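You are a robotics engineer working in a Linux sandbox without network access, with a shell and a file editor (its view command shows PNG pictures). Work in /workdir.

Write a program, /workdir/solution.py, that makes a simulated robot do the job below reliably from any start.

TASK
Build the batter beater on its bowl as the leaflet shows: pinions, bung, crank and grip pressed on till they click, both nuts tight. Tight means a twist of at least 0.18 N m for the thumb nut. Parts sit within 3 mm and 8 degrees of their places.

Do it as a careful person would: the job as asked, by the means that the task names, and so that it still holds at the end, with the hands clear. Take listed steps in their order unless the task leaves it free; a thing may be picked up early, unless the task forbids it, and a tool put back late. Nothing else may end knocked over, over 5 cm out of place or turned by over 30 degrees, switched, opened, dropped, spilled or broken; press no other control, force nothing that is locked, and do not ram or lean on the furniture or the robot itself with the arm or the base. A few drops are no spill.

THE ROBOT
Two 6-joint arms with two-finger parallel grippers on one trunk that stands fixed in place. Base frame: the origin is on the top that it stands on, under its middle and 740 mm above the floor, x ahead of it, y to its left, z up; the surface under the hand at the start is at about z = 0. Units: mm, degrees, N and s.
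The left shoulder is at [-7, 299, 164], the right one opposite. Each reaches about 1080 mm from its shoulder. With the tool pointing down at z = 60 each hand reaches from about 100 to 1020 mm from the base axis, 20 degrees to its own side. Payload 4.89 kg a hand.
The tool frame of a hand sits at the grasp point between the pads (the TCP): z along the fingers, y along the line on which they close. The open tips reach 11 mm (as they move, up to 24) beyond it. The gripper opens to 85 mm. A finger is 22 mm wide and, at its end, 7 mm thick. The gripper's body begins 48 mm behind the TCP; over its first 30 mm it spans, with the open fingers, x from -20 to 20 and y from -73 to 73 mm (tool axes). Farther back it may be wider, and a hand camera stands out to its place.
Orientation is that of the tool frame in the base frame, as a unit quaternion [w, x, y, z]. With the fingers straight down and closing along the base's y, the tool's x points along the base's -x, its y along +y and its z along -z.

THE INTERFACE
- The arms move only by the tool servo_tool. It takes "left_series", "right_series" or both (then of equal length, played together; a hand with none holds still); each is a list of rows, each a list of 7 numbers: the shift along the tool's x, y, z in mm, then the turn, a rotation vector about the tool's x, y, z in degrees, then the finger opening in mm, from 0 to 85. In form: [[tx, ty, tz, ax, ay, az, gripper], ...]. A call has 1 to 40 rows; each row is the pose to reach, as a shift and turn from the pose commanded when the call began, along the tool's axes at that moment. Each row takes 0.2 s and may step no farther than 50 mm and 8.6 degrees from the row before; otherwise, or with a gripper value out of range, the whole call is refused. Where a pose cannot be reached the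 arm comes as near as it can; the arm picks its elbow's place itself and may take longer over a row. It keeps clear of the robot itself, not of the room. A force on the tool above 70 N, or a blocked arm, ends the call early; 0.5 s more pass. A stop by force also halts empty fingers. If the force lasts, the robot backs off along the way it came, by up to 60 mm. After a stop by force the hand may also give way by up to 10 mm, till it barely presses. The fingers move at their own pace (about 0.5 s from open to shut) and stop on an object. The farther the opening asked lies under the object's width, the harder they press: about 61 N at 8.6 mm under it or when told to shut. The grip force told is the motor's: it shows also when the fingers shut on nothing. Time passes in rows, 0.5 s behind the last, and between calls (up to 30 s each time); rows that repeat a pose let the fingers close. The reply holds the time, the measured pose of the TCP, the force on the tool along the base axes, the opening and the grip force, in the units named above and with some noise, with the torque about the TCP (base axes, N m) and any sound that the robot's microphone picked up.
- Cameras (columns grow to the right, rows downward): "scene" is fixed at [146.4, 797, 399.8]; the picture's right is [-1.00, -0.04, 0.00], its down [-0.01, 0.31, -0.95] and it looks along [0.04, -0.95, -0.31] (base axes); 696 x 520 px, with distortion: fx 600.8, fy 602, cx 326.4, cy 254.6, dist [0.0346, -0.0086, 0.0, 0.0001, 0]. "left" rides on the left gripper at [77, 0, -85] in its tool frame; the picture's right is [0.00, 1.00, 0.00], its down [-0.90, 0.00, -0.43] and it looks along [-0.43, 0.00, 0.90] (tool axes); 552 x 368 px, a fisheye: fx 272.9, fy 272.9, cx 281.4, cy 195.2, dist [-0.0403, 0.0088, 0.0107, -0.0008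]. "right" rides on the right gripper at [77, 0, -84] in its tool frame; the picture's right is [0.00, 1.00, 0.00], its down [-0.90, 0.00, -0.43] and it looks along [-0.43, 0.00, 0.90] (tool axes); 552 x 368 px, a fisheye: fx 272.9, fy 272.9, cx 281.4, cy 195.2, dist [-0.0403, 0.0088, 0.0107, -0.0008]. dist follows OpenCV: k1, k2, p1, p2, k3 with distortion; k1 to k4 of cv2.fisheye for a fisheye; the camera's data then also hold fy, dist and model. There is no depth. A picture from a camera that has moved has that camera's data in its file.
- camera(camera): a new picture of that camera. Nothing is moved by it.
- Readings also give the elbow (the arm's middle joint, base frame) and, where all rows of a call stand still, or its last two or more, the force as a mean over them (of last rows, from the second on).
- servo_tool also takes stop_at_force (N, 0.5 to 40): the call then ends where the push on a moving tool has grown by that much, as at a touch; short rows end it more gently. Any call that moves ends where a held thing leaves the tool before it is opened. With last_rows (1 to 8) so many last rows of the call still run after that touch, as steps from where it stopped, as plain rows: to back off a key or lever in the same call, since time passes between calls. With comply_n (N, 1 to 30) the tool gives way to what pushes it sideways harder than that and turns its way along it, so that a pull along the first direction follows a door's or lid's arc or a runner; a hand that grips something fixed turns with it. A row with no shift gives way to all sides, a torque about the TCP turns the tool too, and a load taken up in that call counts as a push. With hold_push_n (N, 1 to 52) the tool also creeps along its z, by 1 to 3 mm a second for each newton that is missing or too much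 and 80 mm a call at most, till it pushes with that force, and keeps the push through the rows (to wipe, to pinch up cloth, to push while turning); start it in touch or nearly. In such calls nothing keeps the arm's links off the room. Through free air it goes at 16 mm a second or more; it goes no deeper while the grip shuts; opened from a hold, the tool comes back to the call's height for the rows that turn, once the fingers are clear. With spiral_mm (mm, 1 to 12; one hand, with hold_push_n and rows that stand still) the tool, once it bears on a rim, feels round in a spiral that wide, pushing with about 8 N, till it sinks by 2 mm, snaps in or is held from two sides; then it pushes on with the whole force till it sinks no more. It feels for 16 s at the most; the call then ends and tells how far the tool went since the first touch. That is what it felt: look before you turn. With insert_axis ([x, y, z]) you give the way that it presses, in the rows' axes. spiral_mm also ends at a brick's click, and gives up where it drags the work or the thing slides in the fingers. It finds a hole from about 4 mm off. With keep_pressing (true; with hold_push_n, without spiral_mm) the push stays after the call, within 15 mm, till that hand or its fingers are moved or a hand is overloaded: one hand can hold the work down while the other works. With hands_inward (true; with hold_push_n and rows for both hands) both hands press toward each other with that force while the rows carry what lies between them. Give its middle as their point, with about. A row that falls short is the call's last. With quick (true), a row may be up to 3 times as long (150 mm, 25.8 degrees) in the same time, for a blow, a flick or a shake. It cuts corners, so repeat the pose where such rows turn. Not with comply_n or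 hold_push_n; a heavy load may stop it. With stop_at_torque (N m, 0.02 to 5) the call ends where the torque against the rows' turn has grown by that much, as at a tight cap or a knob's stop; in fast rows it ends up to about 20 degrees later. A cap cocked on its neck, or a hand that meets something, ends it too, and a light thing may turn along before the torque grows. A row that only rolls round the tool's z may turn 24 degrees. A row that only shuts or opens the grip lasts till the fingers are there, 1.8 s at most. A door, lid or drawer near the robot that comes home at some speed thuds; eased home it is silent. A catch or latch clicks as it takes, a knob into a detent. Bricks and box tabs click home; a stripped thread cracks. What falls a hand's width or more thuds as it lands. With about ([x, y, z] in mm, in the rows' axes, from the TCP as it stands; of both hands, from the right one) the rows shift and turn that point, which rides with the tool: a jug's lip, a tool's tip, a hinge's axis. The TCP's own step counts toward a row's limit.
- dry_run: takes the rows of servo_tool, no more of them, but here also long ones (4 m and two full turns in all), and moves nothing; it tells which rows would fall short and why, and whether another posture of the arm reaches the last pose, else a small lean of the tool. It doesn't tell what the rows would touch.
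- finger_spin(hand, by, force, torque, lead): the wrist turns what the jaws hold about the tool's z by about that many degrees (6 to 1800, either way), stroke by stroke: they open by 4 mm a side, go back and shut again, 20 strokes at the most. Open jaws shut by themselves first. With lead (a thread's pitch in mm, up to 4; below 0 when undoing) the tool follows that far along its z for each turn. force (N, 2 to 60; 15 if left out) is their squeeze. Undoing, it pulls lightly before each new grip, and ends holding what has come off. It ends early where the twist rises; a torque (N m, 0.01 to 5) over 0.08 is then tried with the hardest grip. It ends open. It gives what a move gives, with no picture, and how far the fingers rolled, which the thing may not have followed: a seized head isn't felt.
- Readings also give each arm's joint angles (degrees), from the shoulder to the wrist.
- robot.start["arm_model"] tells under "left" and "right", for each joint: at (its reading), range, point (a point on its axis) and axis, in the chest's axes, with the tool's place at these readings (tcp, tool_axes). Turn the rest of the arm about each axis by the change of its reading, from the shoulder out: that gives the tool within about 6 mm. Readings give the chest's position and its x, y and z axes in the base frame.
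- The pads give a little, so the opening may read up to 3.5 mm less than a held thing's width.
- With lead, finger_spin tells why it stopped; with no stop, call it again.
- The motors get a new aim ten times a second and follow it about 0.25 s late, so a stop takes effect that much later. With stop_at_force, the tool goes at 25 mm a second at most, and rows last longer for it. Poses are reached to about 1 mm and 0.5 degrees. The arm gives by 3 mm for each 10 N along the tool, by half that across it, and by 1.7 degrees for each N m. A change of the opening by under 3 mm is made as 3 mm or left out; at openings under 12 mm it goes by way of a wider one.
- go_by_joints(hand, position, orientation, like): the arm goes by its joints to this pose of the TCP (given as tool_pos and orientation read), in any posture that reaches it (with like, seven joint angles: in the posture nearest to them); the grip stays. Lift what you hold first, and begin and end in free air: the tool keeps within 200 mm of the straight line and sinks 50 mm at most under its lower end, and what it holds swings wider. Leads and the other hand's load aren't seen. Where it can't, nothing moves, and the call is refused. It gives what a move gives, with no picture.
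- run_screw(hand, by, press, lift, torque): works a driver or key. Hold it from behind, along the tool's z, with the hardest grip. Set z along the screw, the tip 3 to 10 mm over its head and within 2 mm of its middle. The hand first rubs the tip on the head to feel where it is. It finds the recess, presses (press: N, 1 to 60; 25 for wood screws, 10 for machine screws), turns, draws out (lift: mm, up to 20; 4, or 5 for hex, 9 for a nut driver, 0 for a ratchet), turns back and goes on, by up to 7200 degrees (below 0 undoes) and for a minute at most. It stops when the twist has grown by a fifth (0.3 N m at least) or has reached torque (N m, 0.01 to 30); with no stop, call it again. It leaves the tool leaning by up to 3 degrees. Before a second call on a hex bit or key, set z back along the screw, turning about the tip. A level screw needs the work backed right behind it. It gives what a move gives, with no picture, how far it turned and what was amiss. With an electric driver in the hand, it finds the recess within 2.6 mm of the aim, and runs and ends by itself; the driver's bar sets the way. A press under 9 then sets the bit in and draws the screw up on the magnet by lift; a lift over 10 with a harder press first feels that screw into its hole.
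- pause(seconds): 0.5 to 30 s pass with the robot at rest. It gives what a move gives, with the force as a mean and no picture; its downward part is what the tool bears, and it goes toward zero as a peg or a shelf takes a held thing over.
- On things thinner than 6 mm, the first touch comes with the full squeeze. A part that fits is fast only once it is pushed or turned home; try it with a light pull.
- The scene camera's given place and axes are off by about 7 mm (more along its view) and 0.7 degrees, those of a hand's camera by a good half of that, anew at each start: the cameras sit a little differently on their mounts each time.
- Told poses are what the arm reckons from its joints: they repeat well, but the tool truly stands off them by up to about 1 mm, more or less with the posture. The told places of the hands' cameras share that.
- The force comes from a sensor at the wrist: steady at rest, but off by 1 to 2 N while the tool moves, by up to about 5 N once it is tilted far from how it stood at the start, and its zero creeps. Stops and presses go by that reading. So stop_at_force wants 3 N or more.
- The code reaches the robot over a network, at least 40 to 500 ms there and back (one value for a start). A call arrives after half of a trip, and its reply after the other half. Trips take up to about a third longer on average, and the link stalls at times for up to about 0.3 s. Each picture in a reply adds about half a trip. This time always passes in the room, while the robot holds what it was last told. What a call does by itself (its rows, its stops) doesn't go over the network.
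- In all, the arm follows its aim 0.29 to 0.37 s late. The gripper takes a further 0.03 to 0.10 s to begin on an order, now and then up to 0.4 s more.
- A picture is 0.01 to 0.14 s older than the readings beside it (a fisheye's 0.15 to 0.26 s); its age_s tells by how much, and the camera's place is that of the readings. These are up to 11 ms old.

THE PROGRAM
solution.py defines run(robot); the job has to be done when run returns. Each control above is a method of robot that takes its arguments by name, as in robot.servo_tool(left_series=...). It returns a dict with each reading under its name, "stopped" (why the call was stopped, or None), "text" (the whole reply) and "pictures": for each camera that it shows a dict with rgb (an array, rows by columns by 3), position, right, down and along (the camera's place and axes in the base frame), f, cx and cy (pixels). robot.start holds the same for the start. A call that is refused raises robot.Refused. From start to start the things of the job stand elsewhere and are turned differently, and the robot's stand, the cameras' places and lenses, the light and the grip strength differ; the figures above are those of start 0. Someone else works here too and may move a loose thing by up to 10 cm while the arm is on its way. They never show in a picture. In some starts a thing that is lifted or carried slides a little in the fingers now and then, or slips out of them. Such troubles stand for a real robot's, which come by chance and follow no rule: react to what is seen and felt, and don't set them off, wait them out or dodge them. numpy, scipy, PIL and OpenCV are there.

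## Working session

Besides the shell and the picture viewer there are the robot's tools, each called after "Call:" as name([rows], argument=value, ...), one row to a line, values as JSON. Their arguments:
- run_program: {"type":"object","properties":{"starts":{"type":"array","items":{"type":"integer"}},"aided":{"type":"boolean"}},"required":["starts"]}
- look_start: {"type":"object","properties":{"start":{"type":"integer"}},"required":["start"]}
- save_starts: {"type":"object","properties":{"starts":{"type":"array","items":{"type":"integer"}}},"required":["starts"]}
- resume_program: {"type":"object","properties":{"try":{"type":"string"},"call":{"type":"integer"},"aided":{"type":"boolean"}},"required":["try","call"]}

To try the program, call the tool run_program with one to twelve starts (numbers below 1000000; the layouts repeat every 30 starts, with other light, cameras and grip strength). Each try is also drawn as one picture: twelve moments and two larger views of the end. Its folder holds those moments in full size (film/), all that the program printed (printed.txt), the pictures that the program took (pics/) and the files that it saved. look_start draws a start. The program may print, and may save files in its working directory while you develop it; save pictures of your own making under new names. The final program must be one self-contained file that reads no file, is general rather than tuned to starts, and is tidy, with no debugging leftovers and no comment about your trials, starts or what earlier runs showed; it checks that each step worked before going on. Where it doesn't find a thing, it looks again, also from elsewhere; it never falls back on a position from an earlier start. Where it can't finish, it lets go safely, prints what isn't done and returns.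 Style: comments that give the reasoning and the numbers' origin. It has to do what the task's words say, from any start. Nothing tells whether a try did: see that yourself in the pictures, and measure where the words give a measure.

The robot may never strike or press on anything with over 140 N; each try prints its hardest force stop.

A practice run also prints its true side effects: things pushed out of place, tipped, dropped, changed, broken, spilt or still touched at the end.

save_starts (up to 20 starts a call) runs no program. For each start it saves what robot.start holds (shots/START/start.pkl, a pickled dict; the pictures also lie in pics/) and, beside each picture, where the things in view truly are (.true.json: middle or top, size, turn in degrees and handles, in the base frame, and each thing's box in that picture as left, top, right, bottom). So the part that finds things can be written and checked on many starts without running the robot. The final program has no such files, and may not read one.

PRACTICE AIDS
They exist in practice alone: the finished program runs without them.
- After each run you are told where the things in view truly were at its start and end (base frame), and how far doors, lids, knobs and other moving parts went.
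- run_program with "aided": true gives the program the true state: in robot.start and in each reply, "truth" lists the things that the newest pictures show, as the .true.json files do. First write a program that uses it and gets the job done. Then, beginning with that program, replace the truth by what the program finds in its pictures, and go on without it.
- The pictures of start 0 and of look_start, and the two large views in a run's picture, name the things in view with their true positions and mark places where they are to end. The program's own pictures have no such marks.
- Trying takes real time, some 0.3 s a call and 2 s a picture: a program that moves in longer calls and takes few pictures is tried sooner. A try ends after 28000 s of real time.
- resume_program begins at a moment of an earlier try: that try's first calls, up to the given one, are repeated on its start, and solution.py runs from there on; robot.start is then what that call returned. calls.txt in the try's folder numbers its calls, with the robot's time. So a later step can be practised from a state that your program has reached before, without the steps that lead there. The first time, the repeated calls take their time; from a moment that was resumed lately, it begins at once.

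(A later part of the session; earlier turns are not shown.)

Call:
run_program(starts=[107,108,109,110,111,112,113,114,115,116,117,118])

```text
start 107: the program ran to its end; ended at 1117 s after 562 calls; force stops 0; side effects: none; picture: runs/074_start107/film.png
truly, at the start (base frame, mm): whisking bowl middle [142.0, -22.0, 44.0], turned -84.0 degrees; wire whisk head middle [191.0, 248.0, 64.0], turned -86.0 degrees; wire whisk head middle [198.0, 158.0, 64.0], turned -86.0 degrees; gear deck middle [55.0, 193.0, 39.0], turned -86.0 degrees; beater bush middle [5.0, -164.0, 17.0], turned -90.0 degrees; bridge post middle [121.0, -164.0, 24.0], turned -90.0 degrees; beater bush middle [5.0, -230.0, 17.0], turned -90.0 degrees; bridge post middle [121.0, -230.0, 24.0], turned -90.0 degrees; gear washer middle [121.0, -296.0, 15.0], turned -90.0 degrees; drive gear middle [188.0, -168.0, 38.0], turned -90.0 degrees; gear bridge middle [264.0, 208.0, 15.0], turned 4.0 degrees; small pinion middle [63.0, -164.0, 15.0], turned -90.0 degrees; thumb nut middle [5.0, -296.0, 17.0], turned -90.0 degrees; small pinion middle [63.0, -230.0, 15.0], turned -90.0 degrees; thumb nut middle [63.0, -296.0, 17.0], turned -90.0 degrees; beater crank middle [258.0, -204.0, 22.0], turned -90.0 degrees
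truly, at the end (base frame, mm): whisking bowl middle [171.0, -24.0, 44.0], turned -83.0 degrees; wire whisk head middle [166.0, 10.0, 59.0], turned -79.0 degrees; gear deck middle [170.0, -23.0, 109.0], turned -81.0 degrees; drive gear middle [170.0, -24.0, 130.0], turned -81.0 degrees; gear bridge middle [171.0, -23.0, 124.0], turned -81.0 degrees; small pinion middle [165.0, 10.0, 107.0], turned -84.0 degrees; thumb nut middle [216.0, -16.0, 136.0], turned -102.0 degrees; small pinion middle [175.0, -57.0, 107.0], turned -82.0 degrees; thumb nut middle [125.0, -30.0, 136.0], turned -103.0 degrees; beater crank middle [174.0, -49.0, 157.0], turned -81.0 degrees; crank grip middle [178.0, -73.0, 170.0], turned -82.0 degrees; filler bung middle [136.0, -62.0, 96.0], turned -81.0 degrees; parts board middle [130.0, -230.0, 5.0], turned -90.0 degrees; parts board middle [133.0, 189.0, 11.0], turned -86.0 degrees; batter beater leaflet middle [437.0, -300.0, 133.0], turned -92.0 degrees
The batter beater is built.

start 108: the program ran to its end; ended at 1370 s after 601 calls; force stops 0; side effects: none; picture: runs/074_start108/film.png
truly, at the start (base frame, mm): whisking bowl middle [181.0, -9.0, 44.0], turned -90.0 degrees; wire whisk head middle [192.0, 245.0, 64.0], turned -90.0 degrees; wire whisk head middle [192.0, 155.0, 64.0], turned -90.0 degrees; gear deck middle [52.0, 200.0, 39.0], turned -90.0 degrees; beater bush middle [5.0, -164.0, 17.0], turned -90.0 degrees; beater bush middle [5.0, -230.0, 17.0], turned -90.0 degrees; bridge post middle [121.0, -230.0, 24.0], turned -90.0 degrees; gear washer middle [121.0, -296.0, 15.0], turned -90.0 degrees; drive gear middle [188.0, -168.0, 38.0], turned -90.0 degrees; gear bridge middle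 [262.0, 200.0, 15.0], turned 0.0 degrees; small pinion middle [63.0, -164.0, 15.0], turned -90.0 degrees; thumb nut middle [5.0, -296.0, 17.0], turned -90.0 degrees; small pinion middle [63.0, -230.0, 15.0], turned -90.0 degrees; thumb nut middle [63.0, -296.0, 17.0], turned -90.0 degrees; beater crank middle [258.0, -204.0, 22.0], turned -90.0 degrees; crank grip middle [185.0, -238.0, 27.0], turned -90.0 degrees
truly, at the end (base frame, mm): whisking bowl middle [187.0, -10.0, 44.0], turned -90.0 degrees; wire whisk head middle [186.0, 25.0, 59.0], turned -91.0 degrees; gear deck middle [187.0, -9.0, 109.0], turned -88.0 degrees; bridge post middle [232.0, -8.0, 106.0], turned -178.0 degrees; beater bush middle [185.0, 25.0, 95.0], turned -87.0 degrees; bridge post middle [140.0, -11.0, 106.0], turned -177.0 degrees; drive gear middle [187.0, -10.0, 130.0], turned -86.0 degrees; gear bridge middle [186.0, -9.0, 124.0], turned -88.0 degrees; small pinion middle [185.0, 25.0, 107.0], turned -91.0 degrees; thumb nut middle [233.0, -8.0, 136.0], turned -109.0 degrees; small pinion middle [187.0, -43.0, 107.0], turned -90.0 degrees; thumb nut middle [141.0, -11.0, 136.0], turned -109.0 degrees; beater crank middle [188.0, -34.0, 157.0], turned -87.0 degrees; crank grip middle [189.0, -59.0, 170.0], turned -87.0 degrees; filler bung middle [148.0, -44.0, 96.0], turned -87.0 degrees; parts board middle [130.0, -230.0, 5.0], turned -90.0 degrees
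Trying again: the whisk slipped out.
Trying again: the bush slipped out.
Trying again: the bush was not between the fingers.
The batter beater is built.

start 109: the program ran to its end; ended at 1153 s after 514 calls; force stops 0; side effects: none; picture: runs/074_start109/film.png
truly, at the start (base frame, mm): whisking bowl middle [160.0, -9.0, 44.0], turned -93.0 degrees; wire whisk head middle [192.0, 245.0, 64.0], turned -90.0 degrees; wire whisk head middle [192.0, 155.0, 64.0], turned -90.0 degrees; gear deck middle [52.0, 200.0, 39.0], turned -90.0 degrees; beater bush middle [5.0, -164.0, 17.0], turned -90.0 degrees; bridge post middle [121.0, -164.0, 24.0], turned -90.0 degrees; beater bush middle [5.0, -230.0, 17.0], turned -90.0 degrees; bridge post middle [121.0, -230.0, 24.0], turned -90.0 degrees; gear washer middle [121.0, -296.0, 15.0], turned -90.0 degrees; drive gear middle [188.0, -168.0, 38.0], turned -90.0 degrees; gear bridge middle [262.0, 200.0, 15.0], turned 0.0 degrees; thumb nut middle [5.0, -296.0, 17.0], turned -90.0 degrees; small pinion middle [63.0, -230.0, 15.0], turned -90.0 degrees; thumb nut middle [63.0, -296.0, 17.0], turned -90.0 degrees; beater crank middle [258.0, -204.0, 22.0], turned -90.0 degrees; crank grip middle [185.0, -238.0, 27.0], turned -90.0 degrees
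truly, at the end (base frame, mm): whisking bowl middle [165.0, -8.0, 44.0], turned -94.0 degrees; wire whisk head middle [166.0, 27.0, 59.0], turned -94.0 degrees; gear deck middle [165.0, -7.0, 109.0], turned -91.0 degrees; bridge post middle [118.0, -6.0, 106.0], turned 179.0 degrees; beater bush middle [165.0, 27.0, 95.0], turned -91.0 degrees; bridge post middle [210.0, -7.0, 106.0], turned 179.0 degrees; drive gear middle [165.0, -7.0, 130.0], turned -90.0 degrees; gear bridge middle [164.0, -7.0, 124.0], turned -91.0 degrees; small pinion middle [165.0, 27.0, 107.0], turned -94.0 degrees; thumb nut middle [211.0, -7.0, 136.0], turned -114.0 degrees; small pinion middle [164.0, -41.0, 107.0], turned -95.0 degrees; thumb nut middle [119.0, -6.0, 136.0], turned -114.0 degrees; beater crank middle [165.0, -31.0, 158.0], turned -90.0 degrees; crank grip middle [165.0, -55.0, 171.0], turned -92.0 degrees; filler bung middle [124.0, -39.0, 96.0], turned -91.0 degrees; parts board middle [130.0, -230.0, 5.0], turned -90.0 degrees
The batter beater is built.

start 110: the program ran to its end; ended at 1072 s after 555 calls; force stops 0; side effects: none; picture: runs/074_start110/film.png
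truly, at the start (base frame, mm): whisking bowl middle [136.0, -17.0, 44.0], turned -86.0 degrees; wire whisk head middle [191.0, 234.0, 64.0], turned -90.0 degrees; wire whisk head middle [190.0, 144.0, 64.0], turned -90.0 degrees; gear deck middle [50.0, 189.0, 39.0], turned -90.0 degrees; beater bush middle [5.0, -164.0, 17.0], turned -90.0 degrees; bridge post middle [121.0, -164.0, 24.0], turned -90.0 degrees; beater bush middle [5.0, -230.0, 17.0], turned -90.0 degrees; bridge post middle [121.0, -230.0, 24.0], turned -90.0 degrees; gear washer middle [121.0, -296.0, 15.0], turned -90.0 degrees; drive gear middle [188.0, -168.0, 38.0], turned -90.0 degrees; gear bridge middle [260.0, 188.0, 15.0], turned 0.0 degrees; small pinion middle [63.0, -164.0, 15.0], turned -90.0 degrees; thumb nut middle [5.0, -296.0, 17.0], turned -90.0 degrees; small pinion middle [63.0, -230.0, 15.0], turned -90.0 degrees; thumb nut middle [63.0, -296.0, 17.0], turned -90.0 degrees; beater crank middle [258.0, -204.0, 22.0], turned -90.0 degrees
truly, at the end (base frame, mm): whisking bowl middle [170.0, -22.0, 44.0], turned -85.0 degrees; wire whisk head middle [167.0, 12.0, 59.0], turned -85.0 degrees; gear deck middle [171.0, -22.0, 109.0], turned -83.0 degrees; beater bush middle [166.0, 13.0, 95.0], turned 6.0 degrees; bridge post middle [124.0, -27.0, 106.0], turned -173.0 degrees; bridge post middle [216.0, -16.0, 106.0], turned -173.0 degrees; drive gear middle [170.0, -22.0, 130.0], turned -85.0 degrees; gear bridge middle [170.0, -22.0, 124.0], turned -83.0 degrees; small pinion middle [166.0, 13.0, 107.0], turned -79.0 degrees; thumb nut middle [216.0, -16.0, 136.0], turned -103.0 degrees; small pinion middle [174.0, -55.0, 107.0], turned -79.0 degrees; thumb nut middle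 [125.0, -27.0, 136.0], turned -107.0 degrees; beater crank middle [174.0, -47.0, 157.0], turned -82.0 degrees; crank grip middle [177.0, -71.0, 170.0], turned -84.0 degrees; filler bung middle [135.0, -59.0, 96.0], turned -83.0 degrees; parts board middle [130.0, -230.0, 5.0], turned -90.0 degrees
The batter beater is built.

start 111: the program ran to its end; ended at 1130 s after 554 calls; force stops 0; side effects: none; picture: runs/074_start111/film.png
truly, at the start (base frame, mm): whisking bowl middle [173.0, -22.0, 44.0], turned -86.0 degrees; wire whisk head middle [192.0, 245.0, 64.0], turned -90.0 degrees; wire whisk head middle [192.0, 155.0, 64.0], turned -90.0 degrees; gear deck middle [52.0, 200.0, 39.0], turned -90.0 degrees; beater bush middle [5.0, -164.0, 17.0], turned -90.0 degrees; bridge post middle [121.0, -164.0, 24.0], turned -90.0 degrees; beater bush middle [5.0, -230.0, 17.0], turned -90.0 degrees; bridge post middle [121.0, -230.0, 24.0], turned -90.0 degrees; gear washer middle [121.0, -296.0, 15.0], turned -90.0 degrees; drive gear middle [188.0, -168.0, 38.0], turned -90.0 degrees; gear bridge middle [262.0, 200.0, 15.0], turned 0.0 degrees; small pinion middle [63.0, -164.0, 15.0], turned -90.0 degrees; thumb nut middle [5.0, -296.0, 17.0], turned -90.0 degrees; small pinion middle [63.0, -230.0, 15.0], turned -90.0 degrees; thumb nut middle [63.0, -296.0, 17.0], turned -90.0 degrees; beater crank middle [258.0, -204.0, 22.0], turned -90.0 degrees
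truly, at the end (base frame, mm): whisking bowl middle [177.0, -26.0, 44.0], turned -88.0 degrees; wire whisk head middle [176.0, 8.0, 59.0], turned -88.0 degrees; gear deck middle [177.0, -25.0, 109.0], turned -86.0 degrees; beater bush middle [175.0, 9.0, 95.0], turned 3.0 degrees; bridge post middle [131.0, -28.0, 106.0], turned -176.0 degrees; bridge post middle [223.0, -22.0, 106.0], turned -176.0 degrees; drive gear middle [177.0, -26.0, 130.0], turned -86.0 degrees; gear bridge middle [177.0, -25.0, 124.0], turned -86.0 degrees; small pinion middle [175.0, 9.0, 107.0], turned -90.0 degrees; thumb nut middle [223.0, -22.0, 136.0], turned -109.0 degrees; small pinion middle [180.0, -60.0, 107.0], turned -87.0 degrees; thumb nut middle [131.0, -28.0, 136.0], turned -108.0 degrees; beater crank middle [179.0, -50.0, 157.0], turned -86.0 degrees; crank grip middle [180.0, -75.0, 170.0], turned -85.0 degrees; filler bung middle [140.0, -61.0, 96.0], turned -105.0 degrees; parts board middle [130.0, -230.0, 5.0], turned -90.0 degrees
Trying again: the washer was not between the fingers.
The batter beater is built.

start 112: the program ran to its end; ended at 3628 s after 3858 calls; force stops 0; side effects: none; picture: runs/074_start112/film.png
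truly, at the start (base frame, mm): whisking bowl middle [165.0, -17.0, 44.0], turned -109.0 degrees; wire whisk head middle [194.0, 258.0, 64.0], turned -90.0 degrees; wire whisk head middle [194.0, 168.0, 64.0], turned -90.0 degrees; gear deck middle [54.0, 214.0, 39.0], turned -90.0 degrees; beater bush middle [5.0, -164.0, 17.0], turned -90.0 degrees; bridge post middle [121.0, -164.0, 24.0], turned -90.0 degrees; beater bush middle [5.0, -230.0, 17.0], turned -90.0 degrees; bridge post middle [121.0, -230.0, 24.0], turned -90.0 degrees; gear washer middle [121.0, -296.0, 15.0], turned -90.0 degrees; drive gear middle [188.0, -168.0, 38.0], turned -90.0 degrees; gear bridge middle [264.0, 213.0, 15.0], turned 0.0 degrees; small pinion middle [63.0, -164.0, 15.0], turned -90.0 degrees; thumb nut middle [5.0, -296.0, 17.0], turned -90.0 degrees; small pinion middle [63.0, -230.0, 15.0], turned -90.0 degrees; thumb nut middle [63.0, -296.0, 17.0], turned -90.0 degrees; beater crank middle [258.0, -204.0, 22.0], turned -90.0 degrees
truly, at the end (base frame, mm): whisking bowl middle [171.0, -17.0, 44.0], turned -114.0 degrees; gear deck middle [171.0, -17.0, 109.0], turned -112.0 degrees; drive gear middle [171.0, -16.0, 130.0], turned -111.0 degrees; gear bridge middle [171.0, -16.0, 124.0], turned -112.0 degrees; small pinion middle [185.0, 15.0, 107.0], turned -115.0 degrees; thumb nut middle [214.0, -34.0, 136.0], turned -134.0 degrees; small pinion middle [158.0, -47.0, 107.0], turned -115.0 degrees; thumb nut middle [129.0, 1.0, 136.0], turned -137.0 degrees; beater crank middle [401.0, 160.0, 12.0], turned 150.0 degrees; crank grip middle [185.0, -238.0, 27.0], turned -90.0 degrees; filler bung middle [122.0, -32.0, 96.0], turned -112.0 degrees; parts board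 middle [132.0, 203.0, 11.0], turned -90.0 degrees
Trying again: the post slipped out.
Trying again: the crank was not between the fingers.
Trying again: the crank did not stay on its foot.
Trying again: the crank did not stay on its foot.
Trying again: the crank did not stay on its foot.
Trying again: the crank did not stay on its foot.
Trying again: the crank did not stay on its foot.
Trying again: the crank did not stay on its foot.
Trying again: the crank did not stay on its foot.
Trying again: the crank did not stay on its foot.
Stopped: the crank did not stay on its foot. Not done: crank, grip

start 113: the program ran to its end; ended at 1001 s after 538 calls; force stops 0; side effects: none; picture: runs/074_start113/film.png
truly, at the start (base frame, mm): whisking bowl middle [150.0, -24.0, 44.0], turned -86.0 degrees; wire whisk head middle [192.0, 245.0, 64.0], turned -90.0 degrees; wire whisk head middle [192.0, 155.0, 64.0], turned -90.0 degrees; gear deck middle [52.0, 200.0, 39.0], turned -90.0 degrees; beater bush middle [5.0, -164.0, 17.0], turned -90.0 degrees; bridge post middle [121.0, -164.0, 24.0], turned -90.0 degrees; beater bush middle [5.0, -230.0, 17.0], turned -90.0 degrees; bridge post middle [121.0, -230.0, 24.0], turned -90.0 degrees; gear washer middle [121.0, -296.0, 15.0], turned -90.0 degrees; drive gear middle [188.0, -168.0, 38.0], turned -90.0 degrees; gear bridge middle [262.0, 200.0, 15.0], turned 0.0 degrees; small pinion middle [63.0, -164.0, 15.0], turned -90.0 degrees; thumb nut middle [5.0, -296.0, 17.0], turned -90.0 degrees; small pinion middle [63.0, -230.0, 15.0], turned -90.0 degrees; thumb nut middle [63.0, -296.0, 17.0], turned -90.0 degrees; beater crank middle [258.0, -204.0, 22.0], turned -90.0 degrees
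truly, at the end (base frame, mm): whisking bowl middle [169.0, -25.0, 44.0], turned -84.0 degrees; wire whisk head middle [165.0, 9.0, 59.0], turned -85.0 degrees; gear deck middle [169.0, -25.0, 109.0], turned -81.0 degrees; drive gear middle [169.0, -25.0, 130.0], turned -80.0 degrees; gear bridge middle [168.0, -24.0, 124.0], turned -81.0 degrees; small pinion middle [163.0, 9.0, 107.0], turned -85.0 degrees; thumb nut middle [214.0, -17.0, 136.0], turned -102.0 degrees; small pinion middle [174.0, -58.0, 107.0], turned -83.0 degrees; thumb nut middle [123.0, -32.0, 136.0], turned -102.0 degrees; beater crank middle [173.0, -49.0, 157.0], turned -80.0 degrees; crank grip middle [177.0, -73.0, 170.0], turned -80.0 degrees; filler bung middle [134.0, -64.0, 96.0], turned -80.0 degrees; parts board middle [130.0, -230.0, 5.0], turned -90.0 degrees; parts board middle [130.0, 190.0, 11.0], turned -90.0 degrees; batter beater leaflet middle [453.0, -303.0, 133.0], turned -92.0 degrees
The batter beater is built.

start 114: the program ran to its end; ended at 1004 s after 542 calls; force stops 0; side effects: none; picture: runs/074_start114/film.png
truly, at the start (base frame, mm): whisking bowl middle [147.0, 22.0, 44.0], turned -89.0 degrees; wire whisk head middle [192.0, 274.0, 64.0], turned -91.0 degrees; wire whisk head middle [191.0, 184.0, 64.0], turned -91.0 degrees; gear deck middle [52.0, 231.0, 39.0], turned -91.0 degrees; beater bush middle [5.0, -164.0, 17.0], turned -90.0 degrees; bridge post middle [121.0, -164.0, 24.0], turned -90.0 degrees; beater bush middle [5.0, -230.0, 17.0], turned -90.0 degrees; bridge post middle [121.0, -230.0, 24.0], turned -90.0 degrees; gear washer middle [121.0, -296.0, 15.0], turned -90.0 degrees; drive gear middle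 [188.0, -168.0, 38.0], turned -90.0 degrees; gear bridge middle [262.0, 228.0, 15.0], turned -1.0 degrees; small pinion middle [63.0, -164.0, 15.0], turned -90.0 degrees; thumb nut middle [5.0, -296.0, 17.0], turned -90.0 degrees; small pinion middle [63.0, -230.0, 15.0], turned -90.0 degrees; thumb nut middle [63.0, -296.0, 17.0], turned -90.0 degrees; beater crank middle [258.0, -204.0, 22.0], turned -90.0 degrees
truly, at the end (base frame, mm): whisking bowl middle [173.0, 23.0, 44.0], turned -89.0 degrees; wire whisk head middle [172.0, 57.0, 59.0], turned -90.0 degrees; gear deck middle [173.0, 24.0, 109.0], turned -88.0 degrees; bridge post middle [127.0, 22.0, 106.0], turned -178.0 degrees; drive gear middle [173.0, 23.0, 130.0], turned -86.0 degrees; gear bridge middle [173.0, 24.0, 124.0], turned -88.0 degrees; small pinion middle [172.0, 57.0, 107.0], turned -90.0 degrees; thumb nut middle [219.0, 25.0, 136.0], turned -111.0 degrees; small pinion middle [174.0, -11.0, 107.0], turned -91.0 degrees; thumb nut middle [127.0, 22.0, 136.0], turned -109.0 degrees; beater crank middle [175.0, -1.0, 157.0], turned -85.0 degrees; crank grip middle [177.0, -25.0, 171.0], turned -89.0 degrees; filler bung middle [135.0, -11.0, 96.0], turned -87.0 degrees; parts board middle [130.0, -230.0, 5.0], turned -90.0 degrees; parts board middle [130.0, 220.0, 11.0], turned -91.0 degrees; batter beater leaflet middle [430.0, -248.0, 133.0], turned -91.0 degrees
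The batter beater is built.

start 115: the program ran to its end; ended at 1162 s after 634 calls; force stops 0; side effects: none; picture: runs/074_start115/film.png
truly, at the start (base frame, mm): whisking bowl middle [139.0, -26.0, 44.0], turned -84.0 degrees; wire whisk head middle [197.0, 254.0, 64.0], turned -94.0 degrees; wire whisk head middle [191.0, 164.0, 64.0], turned -94.0 degrees; gear deck middle [54.0, 218.0, 39.0], turned -94.0 degrees; bridge post middle [121.0, -164.0, 24.0], turned -90.0 degrees; beater bush middle [5.0, -230.0, 17.0], turned -90.0 degrees; bridge post middle [121.0, -230.0, 24.0], turned -90.0 degrees; gear washer middle [121.0, -296.0, 15.0], turned -90.0 degrees; drive gear middle [188.0, -168.0, 38.0], turned -90.0 degrees; gear bridge middle [264.0, 205.0, 15.0], turned -4.0 degrees; small pinion middle [63.0, -164.0, 15.0], turned -90.0 degrees; thumb nut middle [5.0, -296.0, 17.0], turned -90.0 degrees; small pinion middle [63.0, -230.0, 15.0], turned -90.0 degrees; thumb nut middle [63.0, -296.0, 17.0], turned -90.0 degrees; beater crank middle [258.0, -204.0, 22.0], turned -90.0 degrees; crank grip middle [185.0, -238.0, 27.0], turned -90.0 degrees
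truly, at the end (base frame, mm): whisking bowl middle [169.0, -25.0, 44.0], turned -84.0 degrees; wire whisk head middle [165.0, 10.0, 59.0], turned -89.0 degrees; gear deck middle [169.0, -24.0, 109.0], turned -83.0 degrees; bridge post middle [123.0, -29.0, 106.0], turned -173.0 degrees; drive gear middle [169.0, -24.0, 130.0], turned -83.0 degrees; gear bridge middle [168.0, -24.0, 124.0], turned -83.0 degrees; small pinion middle [165.0, 10.0, 107.0], turned -86.0 degrees; thumb nut middle [215.0, -19.0, 136.0], turned -105.0 degrees; small pinion middle [173.0, -58.0, 107.0], turned -87.0 degrees; thumb nut middle [123.0, -29.0, 136.0], turned -107.0 degrees; beater crank middle [171.0, -49.0, 157.0], turned -84.0 degrees; crank grip middle [174.0, -73.0, 171.0], turned -84.0 degrees; filler bung middle [133.0, -61.0, 96.0], turned -97.0 degrees; parts board middle [130.0, -230.0, 5.0], turned -90.0 degrees; batter beater leaflet middle [433.0, -241.0, 133.0], turned -98.0 degrees; parts board middle [131.0, 203.0, 11.0], turned -94.0 degrees
Trying again: the bung did not go on.
The batter beater is built.

start 116: the program ran to its end; ended at 1212 s after 562 calls; force stops 0; side effects: none; picture: runs/074_start116/film.png
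truly, at the start (base frame, mm): whisking bowl middle [185.0, -13.0, 44.0], turned -81.0 degrees; wire whisk head middle [192.0, 245.0, 64.0], turned -90.0 degrees; wire whisk head middle [192.0, 155.0, 64.0], turned -90.0 degrees; gear deck middle [52.0, 200.0, 39.0], turned -90.0 degrees; beater bush middle [5.0, -164.0, 17.0], turned -90.0 degrees; bridge post middle [121.0, -164.0, 24.0], turned -90.0 degrees; beater bush middle [5.0, -230.0, 17.0], turned -90.0 degrees; bridge post middle [121.0, -230.0, 24.0], turned -90.0 degrees; gear washer middle [121.0, -296.0, 15.0], turned -90.0 degrees; drive gear middle [188.0, -168.0, 38.0], turned -90.0 degrees; gear bridge middle [262.0, 200.0, 15.0], turned 0.0 degrees; small pinion middle [63.0, -164.0, 15.0], turned -90.0 degrees; thumb nut middle [5.0, -296.0, 17.0], turned -90.0 degrees; small pinion middle [63.0, -230.0, 15.0], turned -90.0 degrees; thumb nut middle [63.0, -296.0, 17.0], turned -90.0 degrees; beater crank middle [258.0, -204.0, 22.0], turned -90.0 degrees
truly, at the end (base frame, mm): whisking bowl middle [188.0, -16.0, 44.0], turned -86.0 degrees; wire whisk head middle [185.0, 19.0, 59.0], turned -85.0 degrees; gear deck middle [188.0, -15.0, 109.0], turned -85.0 degrees; bridge post middle [142.0, -19.0, 106.0], turned -175.0 degrees; beater bush middle [185.0, 19.0, 95.0], turned -84.0 degrees; bridge post middle [234.0, -11.0, 106.0], turned -175.0 degrees; drive gear middle [188.0, -16.0, 130.0], turned -84.0 degrees; gear bridge middle [188.0, -15.0, 124.0], turned -85.0 degrees; small pinion middle [185.0, 19.0, 107.0], turned -87.0 degrees; thumb nut middle [234.0, -11.0, 136.0], turned -107.0 degrees; small pinion middle [191.0, -49.0, 107.0], turned -84.0 degrees; thumb nut middle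 [142.0, -19.0, 136.0], turned -104.0 degrees; beater crank middle [191.0, -40.0, 157.0], turned -84.0 degrees; crank grip middle [193.0, -65.0, 170.0], turned -85.0 degrees; filler bung middle [151.0, -52.0, 96.0], turned -84.0 degrees; parts board middle [130.0, -230.0, 5.0], turned -90.0 degrees
The batter beater is built.

start 117: the program ran to its end; ended at 1081 s after 529 calls; force stops 0; side effects: none; picture: runs/074_start117/film.png
truly, at the start (base frame, mm): whisking bowl middle [169.0, -1.0, 44.0], turned -88.0 degrees; wire whisk head middle [198.0, 262.0, 64.0], turned -94.0 degrees; wire whisk head middle [191.0, 173.0, 64.0], turned -94.0 degrees; gear deck middle [55.0, 228.0, 39.0], turned -94.0 degrees; beater bush middle [5.0, -164.0, 17.0], turned -90.0 degrees; bridge post middle [121.0, -164.0, 24.0], turned -90.0 degrees; beater bush middle [5.0, -230.0, 17.0], turned -90.0 degrees; bridge post middle [121.0, -230.0, 24.0], turned -90.0 degrees; gear washer middle [121.0, -296.0, 15.0], turned -90.0 degrees; drive gear middle [188.0, -168.0, 38.0], turned -90.0 degrees; gear bridge middle [264.0, 212.0, 15.0], turned -4.0 degrees; small pinion middle [63.0, -164.0, 15.0], turned -90.0 degrees; thumb nut middle [5.0, -296.0, 17.0], turned -90.0 degrees; small pinion middle [63.0, -230.0, 15.0], turned -90.0 degrees; thumb nut middle [63.0, -296.0, 17.0], turned -90.0 degrees; beater crank middle [258.0, -204.0, 22.0], turned -90.0 degrees
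truly, at the end (base frame, mm): whisking bowl middle [174.0, -1.0, 44.0], turned -90.0 degrees; wire whisk head middle [173.0, 33.0, 59.0], turned -94.0 degrees; gear deck middle [174.0, -1.0, 109.0], turned -87.0 degrees; bridge post middle [128.0, -3.0, 106.0], turned -177.0 degrees; beater bush middle [172.0, 34.0, 95.0], turned -87.0 degrees; drive gear middle [174.0, -1.0, 130.0], turned -87.0 degrees; gear bridge middle [174.0, 0.0, 124.0], turned -87.0 degrees; small pinion middle [172.0, 34.0, 107.0], turned -89.0 degrees; thumb nut middle [220.0, 2.0, 136.0], turned -110.0 degrees; small pinion middle [175.0, -34.0, 107.0], turned -89.0 degrees; thumb nut middle [128.0, -3.0, 136.0], turned -109.0 degrees; beater crank middle [175.0, -26.0, 157.0], turned -87.0 degrees; crank grip middle [176.0, -50.0, 170.0], turned -87.0 degrees; filler bung middle [135.0, -35.0, 96.0], turned -87.0 degrees; parts board middle [130.0, -230.0, 5.0], turned -90.0 degrees; parts board middle [132.0, 212.0, 11.0], turned -94.0 degrees
The batter beater is built.

start 118: the program ran to its end; ended at 1179 s after 645 calls; force stops 0; side effects: none; picture: runs/074_start118/film.png
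truly, at the start (base frame, mm): whisking bowl middle [161.0, -17.0, 44.0], turned -78.0 degrees; wire whisk head middle [192.0, 155.0, 64.0], turned -90.0 degrees; gear deck middle [52.0, 200.0, 39.0], turned -90.0 degrees; beater bush middle [5.0, -164.0, 17.0], turned -90.0 degrees; beater bush middle [5.0, -230.0, 17.0], turned -90.0 degrees; bridge post middle [121.0, -230.0, 24.0], turned -90.0 degrees; gear washer middle [121.0, -296.0, 15.0], turned -90.0 degrees; drive gear middle [188.0, -168.0, 38.0], turned -90.0 degrees; small pinion middle [63.0, -164.0, 15.0], turned -90.0 degrees; thumb nut middle [5.0, -296.0, 17.0], turned -90.0 degrees; small pinion middle [63.0, -230.0, 15.0], turned -90.0 degrees; thumb nut middle [63.0, -296.0, 17.0], turned -90.0 degrees; beater crank middle [258.0, -204.0, 22.0], turned -90.0 degrees; crank grip middle [185.0, -238.0, 27.0], turned -90.0 degrees; filler bung middle [185.0, -298.0, 19.0], turned -90.0 degrees; batter beater leaflet middle [462.0, -290.0, 133.0], turned -87.0 degrees
truly, at the end (base frame, mm): whisking bowl middle [164.0, -21.0, 44.0], turned -80.0 degrees; wire whisk head middle [158.0, 12.0, 59.0], turned -77.0 degrees; gear deck middle [164.0, -21.0, 109.0], turned -79.0 degrees; bridge post middle [119.0, -30.0, 106.0], turned -169.0 degrees; beater bush middle [157.0, 12.0, 95.0], turned -77.0 degrees; bridge post middle [209.0, -12.0, 106.0], turned -169.0 degrees; drive gear middle [164.0, -21.0, 130.0], turned -80.0 degrees; gear bridge middle [164.0, -21.0, 124.0], turned -79.0 degrees; small pinion middle [170.0, -54.0, 107.0], turned -76.0 degrees; thumb nut middle [119.0, -30.0, 136.0], turned -99.0 degrees; small pinion middle [157.0, 12.0, 107.0], turned -79.0 degrees; thumb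 nut middle [209.0, -12.0, 136.0], turned -100.0 degrees; beater crank middle [169.0, -46.0, 157.0], turned -79.0 degrees; crank grip middle [174.0, -70.0, 170.0], turned -77.0 degrees; filler bung middle [131.0, -61.0, 96.0], turned -79.0 degrees; parts board middle [130.0, -230.0, 5.0], turned -90.0 degrees
Trying again: the pinion was not between the fingers.
Trying again: the pinion did not go on.
Trying again: the bridge slipped out.
The batter beater is built.
```

```bash
cd /workdir && cmp solution.py bak/solution_074.py && echo same && wc -l solution.py sol/*.py && ls runs | tail -15 && cat runs/074_start112/printed.txt
```

```text
same
  1644 solution.py
    87 sol/head.py
   114 sol/motion.py
   204 sol/shapes.py
   897 sol/task.py
   342 sol/vision.py
  3288 total
071_start103
072_start103
073_start103
074_start107
074_start108
074_start109
074_start110
074_start111
074_start112
074_start113
074_start114
074_start115
074_start116
074_start117
074_start118
Trying again: the post slipped out.
Trying again: the crank was not between the fingers.
Trying again: the crank did not stay on its foot.
Trying again: the crank did not stay on its foot.
Trying again: the crank did not stay on its foot.
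Trying again: the crank did not stay on its foot.
Trying again: the crank did not stay on its foot.
Trying again: the crank did not stay on its foot.
Trying again: the crank did not stay on its foot.
Trying again: the crank did not stay on its foot.
Stopped: the crank did not stay on its foot. Not done: crank, grip
```

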